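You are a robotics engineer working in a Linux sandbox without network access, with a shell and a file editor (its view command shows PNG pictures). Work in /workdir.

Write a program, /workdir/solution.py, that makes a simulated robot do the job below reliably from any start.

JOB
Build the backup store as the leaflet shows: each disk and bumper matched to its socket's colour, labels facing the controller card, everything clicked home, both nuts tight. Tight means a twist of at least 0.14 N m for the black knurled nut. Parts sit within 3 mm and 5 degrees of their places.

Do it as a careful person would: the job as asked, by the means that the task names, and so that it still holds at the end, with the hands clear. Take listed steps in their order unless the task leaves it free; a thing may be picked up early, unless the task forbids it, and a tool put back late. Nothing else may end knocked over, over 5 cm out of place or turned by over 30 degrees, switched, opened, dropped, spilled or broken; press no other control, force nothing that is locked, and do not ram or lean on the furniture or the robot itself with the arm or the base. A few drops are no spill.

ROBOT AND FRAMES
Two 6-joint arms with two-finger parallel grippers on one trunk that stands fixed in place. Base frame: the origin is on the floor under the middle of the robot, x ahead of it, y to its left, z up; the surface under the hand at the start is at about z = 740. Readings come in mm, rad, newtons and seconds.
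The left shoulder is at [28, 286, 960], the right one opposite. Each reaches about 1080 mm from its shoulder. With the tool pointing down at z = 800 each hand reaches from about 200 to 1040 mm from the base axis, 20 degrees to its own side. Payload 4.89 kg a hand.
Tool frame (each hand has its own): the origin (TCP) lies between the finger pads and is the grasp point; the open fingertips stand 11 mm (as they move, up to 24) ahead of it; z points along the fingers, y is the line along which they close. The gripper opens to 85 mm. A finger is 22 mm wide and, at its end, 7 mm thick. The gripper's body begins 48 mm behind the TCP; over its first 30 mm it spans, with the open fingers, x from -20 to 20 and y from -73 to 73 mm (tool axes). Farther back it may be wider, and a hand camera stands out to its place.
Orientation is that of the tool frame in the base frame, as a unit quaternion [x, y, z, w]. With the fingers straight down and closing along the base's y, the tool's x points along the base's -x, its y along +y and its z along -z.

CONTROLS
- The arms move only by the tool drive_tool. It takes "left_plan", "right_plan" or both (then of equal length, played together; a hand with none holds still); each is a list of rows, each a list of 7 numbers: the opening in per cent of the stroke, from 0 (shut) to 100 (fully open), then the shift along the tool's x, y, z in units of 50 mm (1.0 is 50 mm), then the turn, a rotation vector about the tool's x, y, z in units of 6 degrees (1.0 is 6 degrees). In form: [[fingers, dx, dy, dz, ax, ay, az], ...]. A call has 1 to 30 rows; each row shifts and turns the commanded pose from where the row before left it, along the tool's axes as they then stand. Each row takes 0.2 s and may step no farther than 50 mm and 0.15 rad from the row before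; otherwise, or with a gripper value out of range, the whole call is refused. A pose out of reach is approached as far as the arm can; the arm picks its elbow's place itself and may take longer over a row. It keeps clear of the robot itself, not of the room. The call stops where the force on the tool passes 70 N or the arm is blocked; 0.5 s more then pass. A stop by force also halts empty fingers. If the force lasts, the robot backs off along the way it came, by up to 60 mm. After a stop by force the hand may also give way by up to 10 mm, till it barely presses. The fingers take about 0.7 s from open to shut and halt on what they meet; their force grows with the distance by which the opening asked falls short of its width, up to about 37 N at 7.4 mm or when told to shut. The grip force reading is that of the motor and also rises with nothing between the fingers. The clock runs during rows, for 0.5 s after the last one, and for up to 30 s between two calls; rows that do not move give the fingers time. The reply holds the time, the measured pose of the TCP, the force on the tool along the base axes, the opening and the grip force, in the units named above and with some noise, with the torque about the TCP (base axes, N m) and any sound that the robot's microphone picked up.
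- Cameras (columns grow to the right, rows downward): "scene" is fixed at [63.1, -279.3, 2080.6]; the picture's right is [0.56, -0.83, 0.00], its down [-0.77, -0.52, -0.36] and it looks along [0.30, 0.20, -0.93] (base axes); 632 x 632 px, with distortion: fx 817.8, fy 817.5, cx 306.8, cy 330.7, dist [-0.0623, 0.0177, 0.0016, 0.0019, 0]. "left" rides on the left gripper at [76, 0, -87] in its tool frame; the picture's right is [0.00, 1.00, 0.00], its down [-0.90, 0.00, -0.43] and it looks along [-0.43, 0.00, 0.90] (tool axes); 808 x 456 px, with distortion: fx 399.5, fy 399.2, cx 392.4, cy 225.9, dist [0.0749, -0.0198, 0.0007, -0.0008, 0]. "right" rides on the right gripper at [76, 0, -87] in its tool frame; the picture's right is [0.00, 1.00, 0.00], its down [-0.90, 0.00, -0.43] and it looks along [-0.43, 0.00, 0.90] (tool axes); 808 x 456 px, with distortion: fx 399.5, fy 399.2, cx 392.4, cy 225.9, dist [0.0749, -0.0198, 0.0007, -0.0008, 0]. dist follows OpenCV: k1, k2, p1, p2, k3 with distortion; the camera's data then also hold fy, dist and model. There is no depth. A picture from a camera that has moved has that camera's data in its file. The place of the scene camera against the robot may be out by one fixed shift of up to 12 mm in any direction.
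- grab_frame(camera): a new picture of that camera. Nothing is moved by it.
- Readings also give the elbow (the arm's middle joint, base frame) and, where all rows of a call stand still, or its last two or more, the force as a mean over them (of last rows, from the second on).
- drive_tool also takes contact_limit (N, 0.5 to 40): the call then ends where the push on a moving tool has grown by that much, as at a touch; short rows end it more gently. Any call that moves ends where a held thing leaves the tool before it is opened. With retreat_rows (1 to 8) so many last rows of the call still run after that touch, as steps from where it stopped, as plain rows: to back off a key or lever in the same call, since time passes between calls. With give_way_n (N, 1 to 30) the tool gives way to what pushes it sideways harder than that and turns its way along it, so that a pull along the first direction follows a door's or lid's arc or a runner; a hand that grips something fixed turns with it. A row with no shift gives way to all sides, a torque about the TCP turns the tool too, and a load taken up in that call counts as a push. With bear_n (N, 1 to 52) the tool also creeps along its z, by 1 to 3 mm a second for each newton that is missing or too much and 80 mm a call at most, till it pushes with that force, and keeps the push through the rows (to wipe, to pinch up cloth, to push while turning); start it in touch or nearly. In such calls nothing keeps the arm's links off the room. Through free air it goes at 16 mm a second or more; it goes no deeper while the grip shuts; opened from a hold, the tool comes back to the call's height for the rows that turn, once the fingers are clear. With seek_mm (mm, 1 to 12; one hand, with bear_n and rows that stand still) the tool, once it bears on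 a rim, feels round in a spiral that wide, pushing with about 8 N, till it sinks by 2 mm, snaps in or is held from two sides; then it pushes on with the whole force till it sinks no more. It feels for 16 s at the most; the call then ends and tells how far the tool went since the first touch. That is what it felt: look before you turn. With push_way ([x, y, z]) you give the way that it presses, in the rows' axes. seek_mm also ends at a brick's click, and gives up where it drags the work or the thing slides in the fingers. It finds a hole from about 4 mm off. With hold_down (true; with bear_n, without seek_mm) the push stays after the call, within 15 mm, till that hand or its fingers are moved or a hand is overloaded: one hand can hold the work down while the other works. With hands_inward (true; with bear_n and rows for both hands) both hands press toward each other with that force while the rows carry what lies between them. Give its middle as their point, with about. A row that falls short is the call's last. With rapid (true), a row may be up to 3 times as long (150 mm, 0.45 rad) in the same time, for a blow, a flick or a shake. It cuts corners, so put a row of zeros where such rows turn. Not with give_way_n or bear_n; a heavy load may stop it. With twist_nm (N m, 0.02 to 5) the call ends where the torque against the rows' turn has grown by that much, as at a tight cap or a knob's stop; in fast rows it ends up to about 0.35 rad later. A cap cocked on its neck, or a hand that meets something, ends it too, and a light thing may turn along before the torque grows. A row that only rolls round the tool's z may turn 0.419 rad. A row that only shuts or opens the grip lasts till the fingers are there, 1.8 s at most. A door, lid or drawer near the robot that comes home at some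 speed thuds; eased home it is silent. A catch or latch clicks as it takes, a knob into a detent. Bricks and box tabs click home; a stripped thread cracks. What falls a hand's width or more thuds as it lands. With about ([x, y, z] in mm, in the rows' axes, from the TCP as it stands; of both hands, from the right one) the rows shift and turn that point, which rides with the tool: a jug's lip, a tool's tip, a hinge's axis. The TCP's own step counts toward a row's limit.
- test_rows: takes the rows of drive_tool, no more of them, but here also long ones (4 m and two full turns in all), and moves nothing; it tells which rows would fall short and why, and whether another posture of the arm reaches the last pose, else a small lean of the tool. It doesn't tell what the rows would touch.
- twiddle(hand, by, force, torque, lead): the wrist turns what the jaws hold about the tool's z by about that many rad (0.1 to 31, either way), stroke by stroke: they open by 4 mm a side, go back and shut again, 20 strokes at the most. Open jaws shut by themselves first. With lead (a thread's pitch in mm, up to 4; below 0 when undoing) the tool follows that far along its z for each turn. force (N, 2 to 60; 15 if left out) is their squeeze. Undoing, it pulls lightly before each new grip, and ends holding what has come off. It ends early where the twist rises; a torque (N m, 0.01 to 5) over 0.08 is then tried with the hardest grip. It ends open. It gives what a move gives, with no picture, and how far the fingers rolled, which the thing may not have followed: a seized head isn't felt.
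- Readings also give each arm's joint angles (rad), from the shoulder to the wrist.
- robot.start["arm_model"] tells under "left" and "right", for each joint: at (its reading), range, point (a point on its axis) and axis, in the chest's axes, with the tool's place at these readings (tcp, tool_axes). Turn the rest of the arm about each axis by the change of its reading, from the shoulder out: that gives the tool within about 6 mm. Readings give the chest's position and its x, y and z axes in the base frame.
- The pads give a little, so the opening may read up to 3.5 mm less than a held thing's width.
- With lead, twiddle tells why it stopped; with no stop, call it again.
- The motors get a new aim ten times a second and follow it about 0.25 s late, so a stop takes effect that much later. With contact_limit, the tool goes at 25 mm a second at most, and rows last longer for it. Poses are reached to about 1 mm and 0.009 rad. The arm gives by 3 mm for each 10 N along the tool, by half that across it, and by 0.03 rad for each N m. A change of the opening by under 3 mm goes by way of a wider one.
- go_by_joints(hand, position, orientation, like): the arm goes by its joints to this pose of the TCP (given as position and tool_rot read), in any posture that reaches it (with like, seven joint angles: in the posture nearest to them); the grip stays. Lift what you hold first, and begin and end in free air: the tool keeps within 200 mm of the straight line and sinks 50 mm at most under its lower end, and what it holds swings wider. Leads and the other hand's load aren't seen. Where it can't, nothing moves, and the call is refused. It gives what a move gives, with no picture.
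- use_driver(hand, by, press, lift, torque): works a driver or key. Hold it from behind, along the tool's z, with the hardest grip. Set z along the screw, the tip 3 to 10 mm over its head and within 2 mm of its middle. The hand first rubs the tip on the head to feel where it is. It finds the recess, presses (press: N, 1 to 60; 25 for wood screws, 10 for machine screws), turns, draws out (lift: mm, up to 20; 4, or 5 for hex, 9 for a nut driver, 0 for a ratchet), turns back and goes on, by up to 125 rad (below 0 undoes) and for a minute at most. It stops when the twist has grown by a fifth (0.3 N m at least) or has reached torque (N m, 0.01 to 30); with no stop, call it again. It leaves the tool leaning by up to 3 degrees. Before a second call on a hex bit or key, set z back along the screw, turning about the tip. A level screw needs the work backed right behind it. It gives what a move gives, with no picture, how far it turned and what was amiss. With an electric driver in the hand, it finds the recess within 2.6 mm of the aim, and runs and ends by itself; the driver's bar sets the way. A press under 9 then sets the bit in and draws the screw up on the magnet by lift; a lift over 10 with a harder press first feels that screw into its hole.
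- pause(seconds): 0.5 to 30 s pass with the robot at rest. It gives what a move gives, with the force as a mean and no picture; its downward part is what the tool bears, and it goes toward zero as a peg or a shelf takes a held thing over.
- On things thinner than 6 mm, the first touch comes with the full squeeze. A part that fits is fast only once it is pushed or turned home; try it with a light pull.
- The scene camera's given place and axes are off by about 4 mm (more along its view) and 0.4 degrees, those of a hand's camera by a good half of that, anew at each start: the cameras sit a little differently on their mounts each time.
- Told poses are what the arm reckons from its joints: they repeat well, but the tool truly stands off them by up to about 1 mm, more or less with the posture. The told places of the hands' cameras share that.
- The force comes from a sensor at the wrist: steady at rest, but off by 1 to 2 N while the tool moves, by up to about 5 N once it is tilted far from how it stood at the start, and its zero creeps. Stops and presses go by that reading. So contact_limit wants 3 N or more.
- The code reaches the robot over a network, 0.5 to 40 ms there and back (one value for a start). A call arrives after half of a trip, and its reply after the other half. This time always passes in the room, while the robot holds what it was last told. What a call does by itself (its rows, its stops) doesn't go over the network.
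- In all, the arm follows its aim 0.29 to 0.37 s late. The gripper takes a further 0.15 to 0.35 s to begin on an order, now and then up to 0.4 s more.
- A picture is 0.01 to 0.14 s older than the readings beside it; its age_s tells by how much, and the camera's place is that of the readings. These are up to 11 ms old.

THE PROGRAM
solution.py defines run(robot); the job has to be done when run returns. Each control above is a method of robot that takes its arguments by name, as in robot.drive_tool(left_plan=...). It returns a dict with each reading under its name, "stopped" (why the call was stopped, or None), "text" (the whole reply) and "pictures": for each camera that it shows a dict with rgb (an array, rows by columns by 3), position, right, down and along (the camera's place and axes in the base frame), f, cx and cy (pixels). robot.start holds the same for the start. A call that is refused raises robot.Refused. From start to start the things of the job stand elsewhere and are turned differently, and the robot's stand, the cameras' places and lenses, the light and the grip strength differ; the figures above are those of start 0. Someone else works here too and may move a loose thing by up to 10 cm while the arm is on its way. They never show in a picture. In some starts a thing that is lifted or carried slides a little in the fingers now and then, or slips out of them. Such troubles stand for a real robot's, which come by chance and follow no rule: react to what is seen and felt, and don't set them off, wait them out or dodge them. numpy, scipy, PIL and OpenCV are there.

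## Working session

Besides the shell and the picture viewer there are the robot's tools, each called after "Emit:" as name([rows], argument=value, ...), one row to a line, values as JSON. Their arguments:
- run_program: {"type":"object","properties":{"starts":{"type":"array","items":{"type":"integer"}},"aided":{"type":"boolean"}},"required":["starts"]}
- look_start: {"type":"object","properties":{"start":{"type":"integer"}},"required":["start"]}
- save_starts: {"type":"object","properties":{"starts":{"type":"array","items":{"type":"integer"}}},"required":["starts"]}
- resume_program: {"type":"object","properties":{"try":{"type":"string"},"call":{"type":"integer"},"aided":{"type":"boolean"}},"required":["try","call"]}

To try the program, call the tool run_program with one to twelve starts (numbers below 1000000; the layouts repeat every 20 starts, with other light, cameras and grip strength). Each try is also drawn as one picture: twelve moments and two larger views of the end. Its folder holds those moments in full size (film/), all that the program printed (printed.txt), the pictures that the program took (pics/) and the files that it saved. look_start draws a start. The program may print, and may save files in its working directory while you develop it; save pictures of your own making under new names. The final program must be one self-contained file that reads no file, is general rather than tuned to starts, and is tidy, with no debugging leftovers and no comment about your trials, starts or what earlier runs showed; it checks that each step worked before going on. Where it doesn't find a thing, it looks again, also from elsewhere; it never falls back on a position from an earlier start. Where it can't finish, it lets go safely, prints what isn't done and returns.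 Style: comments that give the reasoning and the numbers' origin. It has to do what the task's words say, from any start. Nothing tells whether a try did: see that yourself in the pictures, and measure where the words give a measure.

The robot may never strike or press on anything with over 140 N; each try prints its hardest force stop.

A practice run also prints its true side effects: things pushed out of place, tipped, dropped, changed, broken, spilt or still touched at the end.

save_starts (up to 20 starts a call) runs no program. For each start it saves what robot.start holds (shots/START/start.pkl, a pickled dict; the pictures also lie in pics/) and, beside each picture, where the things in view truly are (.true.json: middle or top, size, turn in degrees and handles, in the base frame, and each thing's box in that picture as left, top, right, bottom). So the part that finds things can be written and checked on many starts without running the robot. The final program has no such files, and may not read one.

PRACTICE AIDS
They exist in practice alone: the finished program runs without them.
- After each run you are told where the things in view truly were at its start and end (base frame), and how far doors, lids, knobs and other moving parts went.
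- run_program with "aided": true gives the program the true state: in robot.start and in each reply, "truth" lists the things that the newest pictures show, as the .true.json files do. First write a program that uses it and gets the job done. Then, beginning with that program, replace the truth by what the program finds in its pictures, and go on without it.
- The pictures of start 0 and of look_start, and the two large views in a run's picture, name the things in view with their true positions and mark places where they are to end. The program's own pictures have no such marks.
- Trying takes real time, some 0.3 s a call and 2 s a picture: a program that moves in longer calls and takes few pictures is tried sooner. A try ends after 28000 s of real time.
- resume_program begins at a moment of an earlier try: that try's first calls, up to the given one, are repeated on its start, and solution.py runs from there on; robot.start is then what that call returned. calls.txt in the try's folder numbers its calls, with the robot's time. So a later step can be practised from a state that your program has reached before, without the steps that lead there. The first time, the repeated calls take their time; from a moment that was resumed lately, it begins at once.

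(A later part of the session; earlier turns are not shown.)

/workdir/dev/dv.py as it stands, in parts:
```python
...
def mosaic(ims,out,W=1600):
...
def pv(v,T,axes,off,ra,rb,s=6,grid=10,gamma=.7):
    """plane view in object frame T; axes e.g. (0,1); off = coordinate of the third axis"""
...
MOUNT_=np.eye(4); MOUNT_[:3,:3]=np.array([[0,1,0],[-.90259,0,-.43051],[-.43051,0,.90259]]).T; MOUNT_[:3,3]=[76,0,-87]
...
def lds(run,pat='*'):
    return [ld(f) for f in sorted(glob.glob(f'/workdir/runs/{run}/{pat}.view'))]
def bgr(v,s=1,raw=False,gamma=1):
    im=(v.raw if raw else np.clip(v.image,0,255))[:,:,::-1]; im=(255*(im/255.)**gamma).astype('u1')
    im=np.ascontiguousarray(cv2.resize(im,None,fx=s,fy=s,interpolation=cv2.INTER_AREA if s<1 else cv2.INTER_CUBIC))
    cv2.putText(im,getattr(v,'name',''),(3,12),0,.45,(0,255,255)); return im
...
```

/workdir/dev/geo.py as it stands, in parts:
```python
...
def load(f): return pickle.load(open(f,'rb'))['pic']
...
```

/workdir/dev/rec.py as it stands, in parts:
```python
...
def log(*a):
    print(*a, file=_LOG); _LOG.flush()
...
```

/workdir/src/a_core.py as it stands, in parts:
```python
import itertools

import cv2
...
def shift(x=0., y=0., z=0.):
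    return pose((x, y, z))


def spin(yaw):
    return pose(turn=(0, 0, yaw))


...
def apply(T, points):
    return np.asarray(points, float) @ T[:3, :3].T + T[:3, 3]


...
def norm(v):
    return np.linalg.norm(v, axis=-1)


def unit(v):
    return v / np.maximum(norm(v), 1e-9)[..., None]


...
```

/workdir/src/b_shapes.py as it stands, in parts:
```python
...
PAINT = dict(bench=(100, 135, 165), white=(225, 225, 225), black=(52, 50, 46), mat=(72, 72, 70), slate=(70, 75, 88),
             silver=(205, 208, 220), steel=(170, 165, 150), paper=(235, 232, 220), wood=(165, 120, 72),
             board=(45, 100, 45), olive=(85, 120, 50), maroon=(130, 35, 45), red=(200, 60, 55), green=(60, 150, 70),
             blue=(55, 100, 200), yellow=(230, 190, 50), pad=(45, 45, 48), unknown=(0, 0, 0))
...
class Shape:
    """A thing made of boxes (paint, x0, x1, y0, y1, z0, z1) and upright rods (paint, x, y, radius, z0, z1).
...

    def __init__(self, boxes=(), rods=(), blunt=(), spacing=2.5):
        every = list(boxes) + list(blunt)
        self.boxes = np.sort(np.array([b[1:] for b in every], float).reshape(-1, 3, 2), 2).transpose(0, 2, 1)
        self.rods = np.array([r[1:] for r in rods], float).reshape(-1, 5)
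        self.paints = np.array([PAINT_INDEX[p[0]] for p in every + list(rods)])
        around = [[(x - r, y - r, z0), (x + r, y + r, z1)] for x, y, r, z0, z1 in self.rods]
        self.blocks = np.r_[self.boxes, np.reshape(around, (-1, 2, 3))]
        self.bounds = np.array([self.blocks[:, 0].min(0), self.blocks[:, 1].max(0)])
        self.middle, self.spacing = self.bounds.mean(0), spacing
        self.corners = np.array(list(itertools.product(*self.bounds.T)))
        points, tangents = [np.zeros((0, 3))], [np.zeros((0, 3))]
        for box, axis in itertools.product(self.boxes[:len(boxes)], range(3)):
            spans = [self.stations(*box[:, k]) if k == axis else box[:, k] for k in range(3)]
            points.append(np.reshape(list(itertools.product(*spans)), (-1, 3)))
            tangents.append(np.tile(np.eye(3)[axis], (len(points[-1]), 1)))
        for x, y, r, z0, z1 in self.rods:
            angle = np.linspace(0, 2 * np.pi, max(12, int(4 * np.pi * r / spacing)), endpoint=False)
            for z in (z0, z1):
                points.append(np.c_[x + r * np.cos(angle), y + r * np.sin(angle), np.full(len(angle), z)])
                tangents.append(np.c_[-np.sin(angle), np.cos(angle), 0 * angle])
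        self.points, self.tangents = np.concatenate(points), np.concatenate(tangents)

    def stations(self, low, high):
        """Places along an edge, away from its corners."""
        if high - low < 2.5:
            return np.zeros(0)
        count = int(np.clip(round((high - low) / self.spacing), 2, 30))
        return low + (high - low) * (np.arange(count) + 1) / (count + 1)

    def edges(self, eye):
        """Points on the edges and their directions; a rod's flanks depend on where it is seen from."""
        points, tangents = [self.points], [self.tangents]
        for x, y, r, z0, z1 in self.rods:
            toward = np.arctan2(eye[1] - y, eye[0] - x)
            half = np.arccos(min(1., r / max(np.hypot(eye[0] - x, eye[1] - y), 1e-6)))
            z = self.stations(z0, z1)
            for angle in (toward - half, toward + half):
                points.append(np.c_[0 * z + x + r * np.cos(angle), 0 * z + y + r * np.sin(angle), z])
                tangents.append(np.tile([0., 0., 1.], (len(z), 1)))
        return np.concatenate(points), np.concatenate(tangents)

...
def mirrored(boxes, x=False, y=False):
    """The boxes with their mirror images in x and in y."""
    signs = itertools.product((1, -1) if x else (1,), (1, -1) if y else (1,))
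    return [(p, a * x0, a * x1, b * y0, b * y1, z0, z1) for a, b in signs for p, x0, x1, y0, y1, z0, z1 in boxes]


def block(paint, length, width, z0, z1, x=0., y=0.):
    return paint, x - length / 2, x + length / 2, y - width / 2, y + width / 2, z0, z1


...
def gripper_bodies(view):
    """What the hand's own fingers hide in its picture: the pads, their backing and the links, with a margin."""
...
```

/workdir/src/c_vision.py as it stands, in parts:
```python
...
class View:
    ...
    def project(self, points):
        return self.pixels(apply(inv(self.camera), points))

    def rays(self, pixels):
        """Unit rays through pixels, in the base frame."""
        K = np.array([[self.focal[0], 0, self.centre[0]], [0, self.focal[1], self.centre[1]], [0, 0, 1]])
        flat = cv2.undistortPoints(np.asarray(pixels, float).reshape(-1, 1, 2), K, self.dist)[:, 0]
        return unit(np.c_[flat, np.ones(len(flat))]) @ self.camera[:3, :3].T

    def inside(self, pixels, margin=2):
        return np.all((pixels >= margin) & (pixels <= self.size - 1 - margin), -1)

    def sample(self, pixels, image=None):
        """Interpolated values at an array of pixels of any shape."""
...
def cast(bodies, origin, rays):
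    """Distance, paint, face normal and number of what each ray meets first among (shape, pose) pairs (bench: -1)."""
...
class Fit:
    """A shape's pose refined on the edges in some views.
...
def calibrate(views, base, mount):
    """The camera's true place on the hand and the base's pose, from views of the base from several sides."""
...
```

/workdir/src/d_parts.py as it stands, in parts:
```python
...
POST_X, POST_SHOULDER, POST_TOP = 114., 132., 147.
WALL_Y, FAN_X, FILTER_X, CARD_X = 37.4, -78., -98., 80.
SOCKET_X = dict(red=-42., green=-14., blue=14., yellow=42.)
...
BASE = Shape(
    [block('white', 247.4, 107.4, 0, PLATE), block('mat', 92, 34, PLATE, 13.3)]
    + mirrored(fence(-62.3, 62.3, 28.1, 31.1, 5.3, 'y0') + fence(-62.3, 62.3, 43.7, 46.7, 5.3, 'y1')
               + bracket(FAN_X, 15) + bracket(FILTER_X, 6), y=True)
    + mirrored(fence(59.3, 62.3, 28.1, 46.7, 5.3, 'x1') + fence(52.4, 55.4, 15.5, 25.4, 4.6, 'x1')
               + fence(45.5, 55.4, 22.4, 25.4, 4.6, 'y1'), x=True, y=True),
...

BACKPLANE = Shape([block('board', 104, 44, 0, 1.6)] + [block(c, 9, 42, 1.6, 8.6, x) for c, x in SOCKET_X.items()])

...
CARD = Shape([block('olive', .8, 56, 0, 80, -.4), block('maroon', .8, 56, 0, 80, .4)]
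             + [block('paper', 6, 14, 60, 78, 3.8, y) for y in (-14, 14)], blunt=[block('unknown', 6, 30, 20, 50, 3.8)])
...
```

View /workdir/v/a.png

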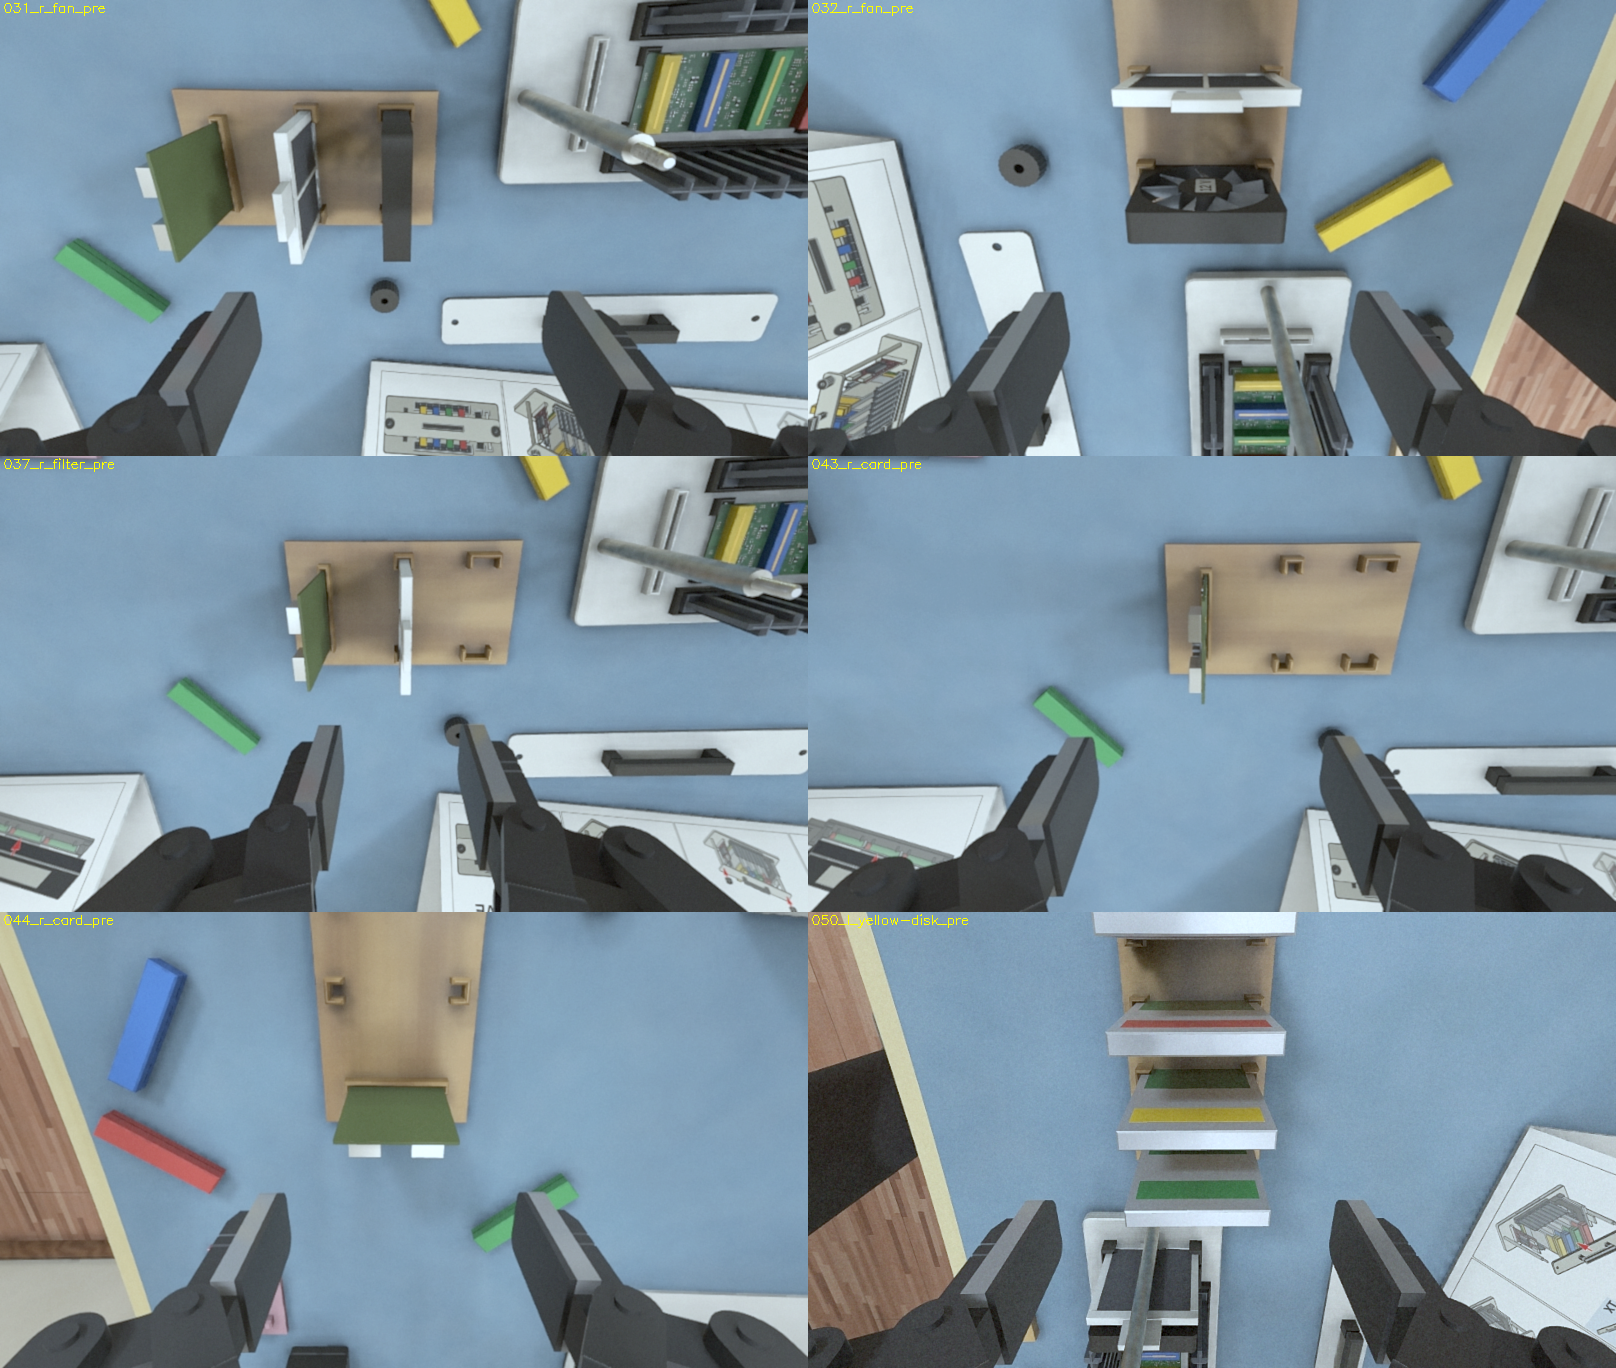

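```bash
cd /workdir; python3 - <<'E'
exec(open('dev/dv.py').read())
run='008_start2'
Lb,Lm,Rb,Rm=pickle.load(open(f'runs/{run}/cal.pk','rb'))
held=pickle.load(open(f'runs/{run}/held.pk','rb'))
ims=[]
def best(views,T,shape,face):
    sc=[]
    for v in views:
        c=apply(T,shape.middle); d=v.camera[:3,3]-c; px=v.project(c)
        ok=v.inside(px,60) and px[1]<290
        sc.append(ok*face*(unit(d)@T[:3,0])/norm(d))
    return views[int(np.argmax(sc))]
vs=lds(run,'0[5-9]*')
vs=[v for v in vs if 'pre' in v.name or 'up' in v.name]
v=best(vs,Rb@shift(CARD_X,0,12),CARD,1); print(v.name); ims.append(pv(v,Rb@shift(CARD_X,0,12),(1,2),1,(-35,35),(-5,90),s=4))
v=lds(run,'034*')[0]; ims.append(pv(v,v.tool@held[34],(1,2),7.6,(-40,40),(-5,80),s=4))
v=lds(run,'011*')[0]
v=lds(run,'040*')[0]; ims.append(pv(v,v.tool@held[40],(1,2),3,(-40,40),(-5,95),s=4))
v=lds(run,'052*')[0]; ims.append(pv(v,v.tool@held[52],(1,2),-4.8,(-40,40),(-5,105),s=4))
ims.append(bgr(lds(run,'005*')[0],3)[640:1080,1950:2400])
ims.append(bgr(lds(run,'012*')[0],3)[150:520,0:400])
ims.append(bgr(lds(run,'016*')[0],.7))
ims.append(bgr(lds(run,'076*')[0],.7))
mosaic(ims,'v/a.png',1616)
E
```

```text
074_r_yellow-bumper_pre
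```

View /workdir/v/a.png

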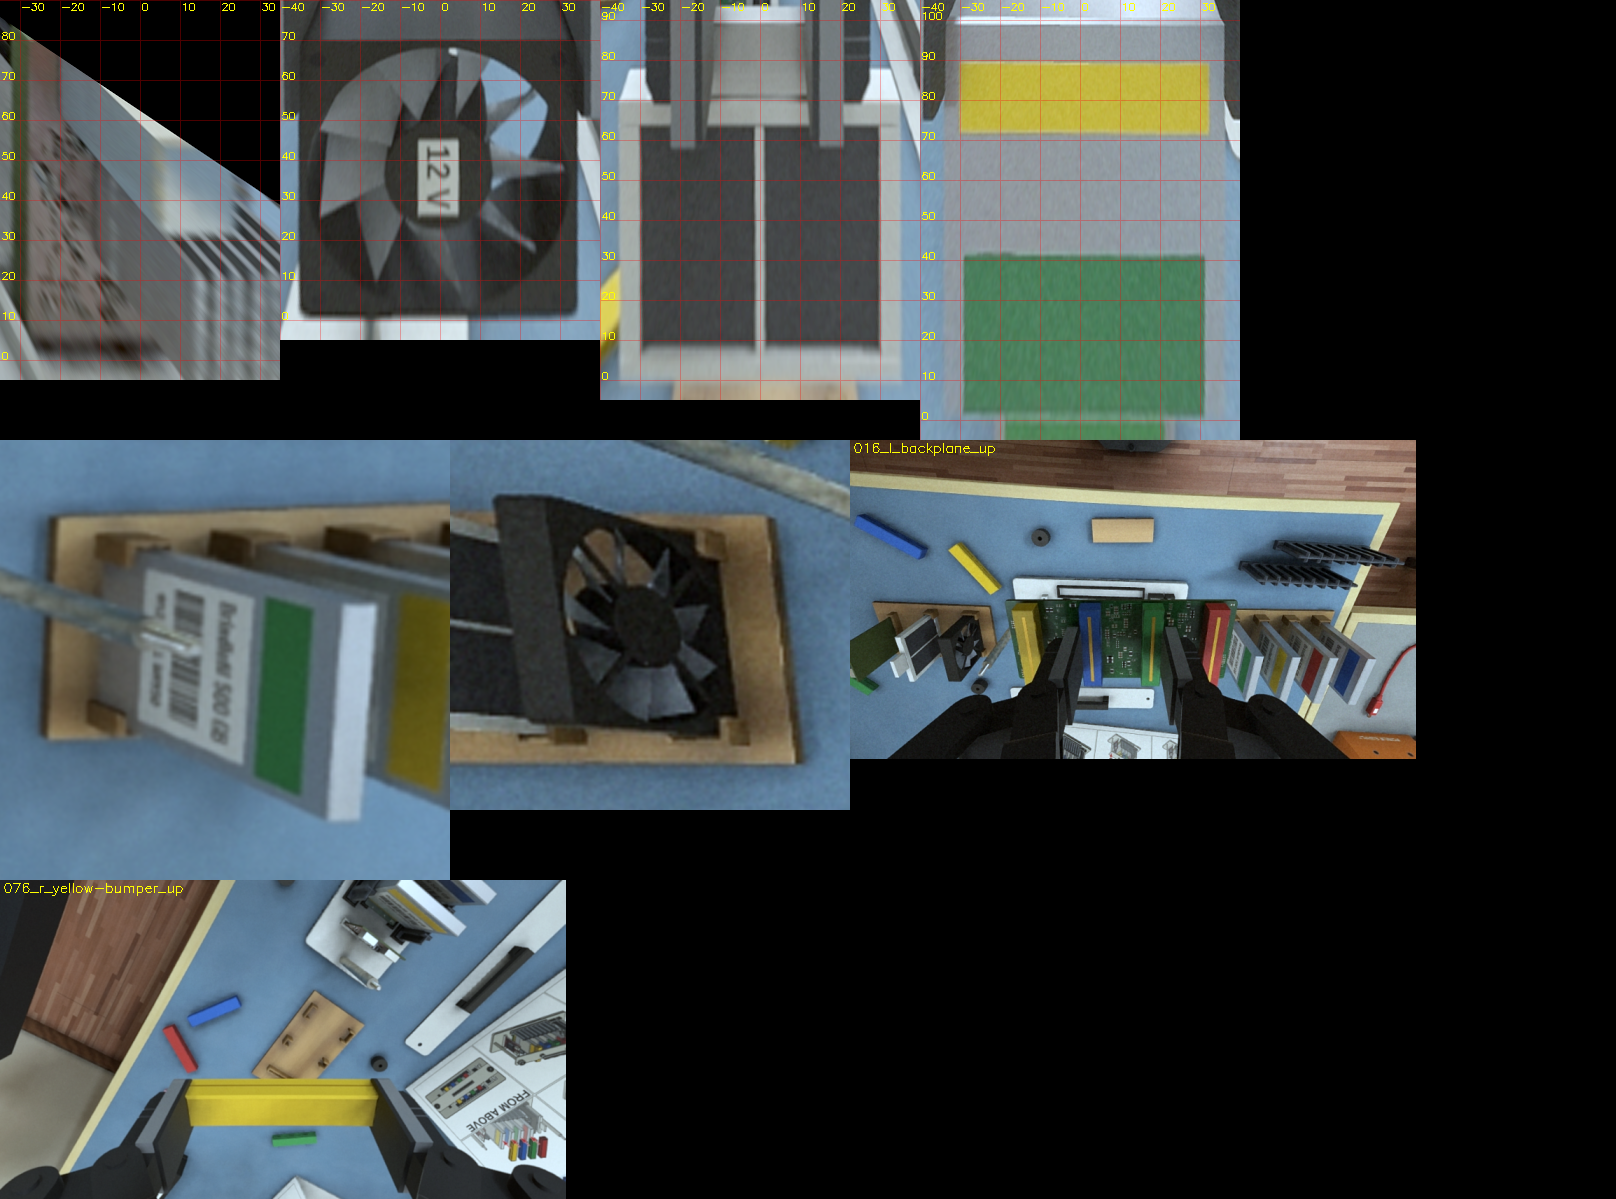

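```bash
cd /workdir; cp -r src src_old1; python3 - <<'E'
import re
s=open('src/b_shapes.py').read()
old=s[s.index("    def stations(self"):s.index("    def edges(self")]
new=old+'''    def holds(self, points, margin=0.):
        """For points x blocks: whether the point lies in the block."""
        return np.all((points[:, None] > self.blocks[:, 0] - margin) & (points[:, None] < self.blocks[:, 1] + margin), 2)

    @functools.cached_property
    def skin(self):
        """Points strewn evenly and in no order over the surface, with their normals and paints."""
        random = np.random.default_rng(0)
        size = np.ptp(self.blocks, axis=1)
        area = (size.prod(1)[:, None] / size).ravel()
        part, axis = np.divmod(random.choice(len(area), 20000, p=area / area.sum()), 3)
        normals = np.eye(3)[axis] * random.choice([-1, 1], (len(part), 1))
        within = np.where(normals == 0, random.uniform(-1, 1, normals.shape), normals)
        rod, flank = part >= len(self.boxes), (part >= len(self.boxes)) & (axis < 2)
        within[flank, :2] = normals[flank, :2] = unit(within[flank, :2])
        points = self.blocks[part].mean(1) + within * size[part] / 2
        bare = ~self.holds(points + .02 * normals).any(1) & ~(rod & (norm(within[:, :2]) > 1.001))
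        return points[bare], normals[bare], self.paints[part[bare]]

'''
s=s.replace(old,new)
open('src/b_shapes.py','w').write(s)
s=open('src/a_core.py').read().replace("import itertools\n","import functools\nimport itertools\n")
open('src/a_core.py','w').write(s)
s=open('src/d_parts.py').read()
s=s[:s.index("BACKPLANE = ")]+'''BACKPLANE = Shape([block('board', 103.8, 43.8, 0, 1.6)]
                  + [block(colour, 8.9, 41.9, 1.6, 8.5, x) for colour, x in SOCKET_X.items()])

WALL = Shape([block('slate', 117.6, 12, 0, 8.5), block('slate', 117.4, 3.3, 8.5, 60.3), block('slate', 117.4, 1, 60.3, 62)]
             + [block('slate', *size, x + side * 7.4) for x in SOCKET_X.values() for side in (-1, 1)
                for size in ((3.7, 11.8, 8.5, 59.4), (1, 11.5, 59.4, 62))], hull=(117.6, 12, 0, 62))

FAN = Shape([block('black', 15.2, 69.6, 0, 69.6)],
            blunt=[block('unknown', 15.3, 62, 10, 60), block('unknown', 15.3, 50, 4, 66),
                   block('black', 15.4, 16, 25, 45), block('paper', .1, 10, 25.5, 44.5, 7.7)])

FILTER = Shape([block('white', 6, 70.3, 0, 69), block('white', 3.6, 24, 69, 88), block('mat', 6.1, 59.8, 7.5, 64)],
               blunt=[block('unknown', 6.2, 3, 7.5, 64)])

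CARD = Shape([block('olive', .8, 56.4, 0, 80, -.4), block('maroon', .8, 56.4, 0, 80, .4)]
             + [block('paper', 6.1, 14.1, 62, 80, 3.85, y) for y in (-14.1, 14.1)],
             blunt=[block('unknown', 3, 30, 20, 50, 2.3), block('unknown', 1.7, 56.5, 0, 6)])


def disk_shape(colour):
    return Shape([block('silver', 9.55, 70.3, 0, 99.5), block(colour, 9.65, 62, 72, 89.2),
                  block('board', .1, 60.3, 1, 41, -4.8)], blunt=[block('paper', .1, 59, 20, 67, 4.8)])


def bumper_shape(colour):
    return Shape([block(colour, 15.3, 75.8, 0, 13.7)])


BAR = Shape([block('white', 248, 44, 0, 4.2), block('black', 89.8, 12, 18, 25.2)]
            + [block('black', 9.8, 12, 4.2, 18, x) for x in (-40, 40)],
            blunt=mirrored([('unknown', 118, 124.2, 16, 22.2, 0, 4.3)], x=True, y=True),
            rods=[('black', x, 0, 2.8, 4.2, 4.25) for x in (-POST_X, POST_X)])

NUT = Shape(rods=[('black', 0, 0, 10.8, 0, 17)], spacing=2.)
'''
open('src/d_parts.py','w').write(s)
s=open('src/b_shapes.py').read()
s=s.replace("def __init__(self, boxes=(), rods=(), blunt=(), spacing=2.5):","def __init__(self, boxes=(), rods=(), blunt=(), spacing=2.5, hull=None):")
s=s.replace("        self.middle, self.spacing = self.bounds.mean(0), spacing\n","""        self.middle, self.spacing = self.bounds.mean(0), spacing
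        self.hull = self.blocks[0] if hull is None else np.reshape(block('', *hull)[1:], (3, 2)).T
""")
open('src/b_shapes.py','w').write(s)
E
cat > dev/ds.py <<'E'
# dataset from runs/005: calibrated views and true poses
exec(open('/workdir/dev/dv.py').read())
def tpose(t): return shift(*t['centre'][:2], t['foot_top_z'][0]) @ spin(t['yaw'])
def shape_for(n):
    c=n.split()[0]
    if 'base' in n: return 'base',BASE
    if 'banded' in n: return c+' disk',DISKS[c]
    if 'bumper' in n: return c+' bumper',BUMPERS[c]
    for k,s in (('backplane',BACKPLANE),('wall',WALL),('fan',FAN),('filter',FILTER),('card',CARD),('top bar',BAR),('nut',NUT)):
        if k in n and 'rack' not in n and 'block' not in n: return k,s
    return None,None
DISKS={c:disk_shape(c) for c in SOCKET_X}; BUMPERS={c:bumper_shape(c) for c in SOCKET_X}
def load5(k):
    run='005_start%d'%k; vs=lds(run); tr=pickle.load(open(f'/workdir/runs/{run}/truth.pk','rb')); out=[]
    for t in tr:
        n,s=shape_for(t['name'])
        if s is None: continue
        T=tpose(t)
        if n=='card': T=T@shift(-3)
        if all(o[0]!=n or norm(o[2][:3,3]-T[:3,3])>5 for o in out): out.append((n,s,T))
    B=[o[2] for o in out if o[0]=='base'][0]
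    for h in ('left','right'):
        w=[v for v in vs if v.hand==h]
        b,m,sh=calibrate([v for v in w if 'cal' in v.name or 'side' in v.name],B,MOUNT_)
        for v in w: v.camera=v.tool@m
    return vs,out,tr
E
cat > dev/col.py <<'E'
exec(open('/workdir/dev/ds.py').read())
data={}
for k in (1,2,3,4,5,6,8,9,11,13,14,18):
    vs,things,tr=load5(k)
    if k==1: print(sorted(set(t['name'] for t in tr)))
    bodies=[(s,T) for n,s,T in things]
    for i,(n,s,T) in enumerate(things):
        T=Fit(vs,s,T,[1,1,.3,.3,.3,1],bodies[:i]+bodies[i+1:],reaches=(3,1.5)).pose; bodies[i]=(s,T)
    for v in vs:
        px=np.stack(np.meshgrid(np.arange(4,804,4.),np.arange(4,452,4.)),-1).reshape(-1,2)
        d,p,nr,b=cast(bodies+gripper_bodies(v),v.camera[:3,3],v.rays(px))
        P_=p.reshape(112,200).astype('u1'); inner=(cv2.erode(P_,np.ones((2,2)))==cv2.dilate(P_,np.ones((2,2)))).ravel()
        col=v.sample(px,cv2.blur(v.image,(3,3)))
        for q in set(p):
            m=(p==q)&inner
            if q==0:
                w=v.camera[:3,3]+d[:,None]*v.rays(px); m&=(abs(w[:,0]-bodies[0][1][0,3])<120)&(abs(w[:,1]-bodies[0][1][1,3])<300)
            data.setdefault(list(PAINT)[q],[]).append(np.c_[col[m],nr[m,2],np.full(m.sum(),k)])
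data={k:np.concatenate(v) for k,v in data.items()}
pickle.dump(data,open('/workdir/dev/col.pk','wb'))
for n,d in data.items():
    for nm,m in (('top',d[:,3]>.5),('side',d[:,3]<=.5)):
        if m.sum()<30: continue
        l=np.log(d[m,:3]+12); f=np.c_[l.mean(1),l[:,0]-l[:,1],l[:,2]-l[:,1]]
        q=np.percentile(f,[10,50,90],axis=0)
        print('%-7s %-4s %6d'%(n,nm,m.sum()),np.median(d[m,:3],0).round(),'L',q[:,0],'r',q[:,1],'b',q[:,2])
E
OMP_NUM_THREADS=1 python3 dev/col.py
```

```text
['blue banded hard disk', 'blue bumper', 'case fan', 'drive backplane', 'drive store base', 'green banded hard disk', 'green bumper', 'grooved wall', 'red banded hard disk', 'red bumper', 'red controller card', 'top bar', 'white dust filter', 'yellow banded hard disk', 'yellow bumper']
bench   top  646616 [ 94. 125. 153.] L [4.59 4.89 5.02] r [-0.28 -0.27 -0.23] b [0.15 0.19 0.2 ]
white   top  201256 [185. 203. 211.] L [5.13 5.35 5.49] r [-0.1  -0.09 -0.08] b [0.02 0.03 0.05]
white   side   2071 [119. 132. 136.] L [4.54 4.95 5.26] r [-0.13 -0.09 -0.04] b [-0.05  0.03  0.07]
black   top   15489 [53. 56. 55.] L [3.91 4.2  4.65] r [-0.08 -0.05 -0.02] b [-0.06 -0.02  0.02]
black   side   7340 [33. 34. 32.] L [3.46 3.81 4.33] r [-0.07 -0.04  0.01] b [-0.12 -0.05  0.  ]
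mat     top   31632 [62. 66. 67.] L [4.24 4.34 4.45] r [-0.07 -0.06 -0.04] b [-0.02  0.    0.02]
mat     side   5184 [35. 38. 39.] L [3.68 3.9  4.24] r [-0.08 -0.06 -0.02] b [-0.03  0.04  0.08]
slate   top    4878 [57. 66. 75.] L [3.82 4.35 4.64] r [-0.15 -0.12 -0.09] b [0.07 0.1  0.13]
slate   side  13635 [32. 38. 43.] L [3.38 3.9  4.28] r [-0.17 -0.12 -0.07] b [0.04 0.09 0.14]
silver  top    7274 [183. 203. 219.] L [5.19 5.36 5.51] r [-0.12 -0.1  -0.09] b [0.05 0.08 0.1 ]
silver  side  12563 [85. 94. 96.] L [4.26 4.65 4.84] r [-0.15 -0.08  0.07] b [-0.21  0.01  0.1 ]
steel   top    2108 [155. 166. 168.] L [4.71 5.16 5.51] r [-0.11 -0.06 -0.03] b [-0.07  0.    0.07]
steel   side  12915 [107. 115. 110.] L [4.54 4.81 5.07] r [-0.14 -0.07 -0.04] b [-0.08 -0.03  0.04]
board   top   24003 [56. 88. 66.] L [3.98 4.39 4.87] r [-0.57 -0.36 -0.19] b [-0.43 -0.22 -0.02]
board   side    761 [31. 34. 21.] L [3.49 3.69 4.19] r [-0.38 -0.1   0.02] b [-0.44 -0.36 -0.12]
red     top    8923 [165.  70.  66.] L [4.51 4.65 5.04] r [0.31 0.78 0.84] b [-0.29 -0.03  0.02]
red     side   1787 [85. 42. 41.] L [3.9  4.19 4.47] r [0.22 0.65 0.78] b [-0.12 -0.01  0.12]
green   top    7522 [ 73. 147.  90.] L [4.57 4.72 5.06] r [-0.68 -0.6  -0.23] b [-0.52 -0.44 -0.25]
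green   side   4130 [38. 80. 49.] L [4.06 4.19 4.37] r [-0.68 -0.61 -0.51] b [-0.49 -0.43 -0.3 ]
blue    top    8065 [ 63. 110. 188.] L [4.67 4.83 5.12] r [-0.52 -0.45 -0.11] b [0.15 0.53 0.59]
blue    side   1513 [ 33.  58. 101.] L [4.05 4.26 4.53] r [-0.58 -0.44 -0.29] b [0.33 0.51 0.57]
yellow  top    7552 [204. 192.  63.] L [4.88 5.01 5.21] r [0.   0.07 0.09] b [-1.12 -0.97 -0.59]
yellow  side   3370 [95. 89. 27.] L [4.09 4.32 4.68] r [0.02 0.06 0.09] b [-1.1  -0.97 -0.63]
unknown top    4734 [148. 162. 168.] L [4.69 5.14 5.4 ] r [-0.1  -0.08 -0.06] b [-0.01  0.03  0.05]
unknown side 718814 [78. 89. 88.] L [3.63 4.59 5.28] r [-0.27 -0.08  0.01] b [-0.09  0.03  0.19]
paper   top     200 [184. 199. 200.] L [4.91 5.32 5.6 ] r [-0.13 -0.08 -0.06] b [-0.04  0.01  0.06]
paper   side   7899 [105. 113. 111.] L [4.34 4.8  5.08] r [-0.08 -0.06 -0.03] b [-0.05 -0.01  0.01]
olive   side   1336 [53. 66. 42.] L [3.92 4.18 4.35] r [-0.21 -0.19 -0.11] b [-0.45 -0.39 -0.31]
```

```bash
cd /workdir; cat > dev/col2.py <<'E'
exec(open('/workdir/dev/dv.py').read())
for run in ('008_start2','008_start7','008_start4','007_start0'):
    Lb,Lm,Rb,Rm=pickle.load(open(f'runs/{run}/cal.pk','rb'))
    held=pickle.load(open(f'runs/{run}/held.pk','rb'))
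    T=Rb@shift(CARD_X,0,12); best=[]
    for v in lds(run,'0[5-9]*pre*'):
        pts=apply(T,[(1,y,z) for y in np.arange(-22,23,4) for z in np.arange(14,56,4)])
        d=unit(v.camera[:3,3]-pts.mean(0))@T[:3,0]; px=v.project(pts)
        if d>.25 and v.inside(px).all() and px[:,1].max()<290: best.append((d,v.name,np.median(v.sample(px),0)))
    for b in sorted(best,key=lambda b:-b[0])[:3]: print('maroon',b)
    v=lds(run,'*card_up*')[0]; T=v.tool@held[int(v.name[:3])]
    print('olive',np.median(v.sample(v.project(apply(T,[(-1,y,z) for y in np.arange(-22,23,4) for z in np.arange(14,56,4)]))),0))
    v=lds(run,'*card_pre*')[1]; print('wood',np.median(v.image[20:140,370:430].reshape(-1,3),0))
v=lds('008_start7','*pre*'); 
mosaic([bgr(x,.66,gamma=.7) for x in lds('008_start7','*bumper_pre*')][:3]+[bgr(x,.66,gamma=.7) for x in lds('008_start4','*nut_pre*')][:3],'v/a.png',1616)
E
python3 dev/col2.py
```

```text
olive [69.73 88.61 55.65]
wood [148.38 130.34  97.81]
maroon (np.float64(0.2699284961009301), '087_r_green-bumper_pre', array([70.18, 68.29, 66.57], dtype=float32))
olive [74.97 95.98 61.21]
wood [150.63 128.57  94.19]
olive [68.76 87.99 53.53]
wood [141.86 123.16  96.57]
olive [66.22 85.53 55.38]
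wood [153.49 136.9  106.55]
```

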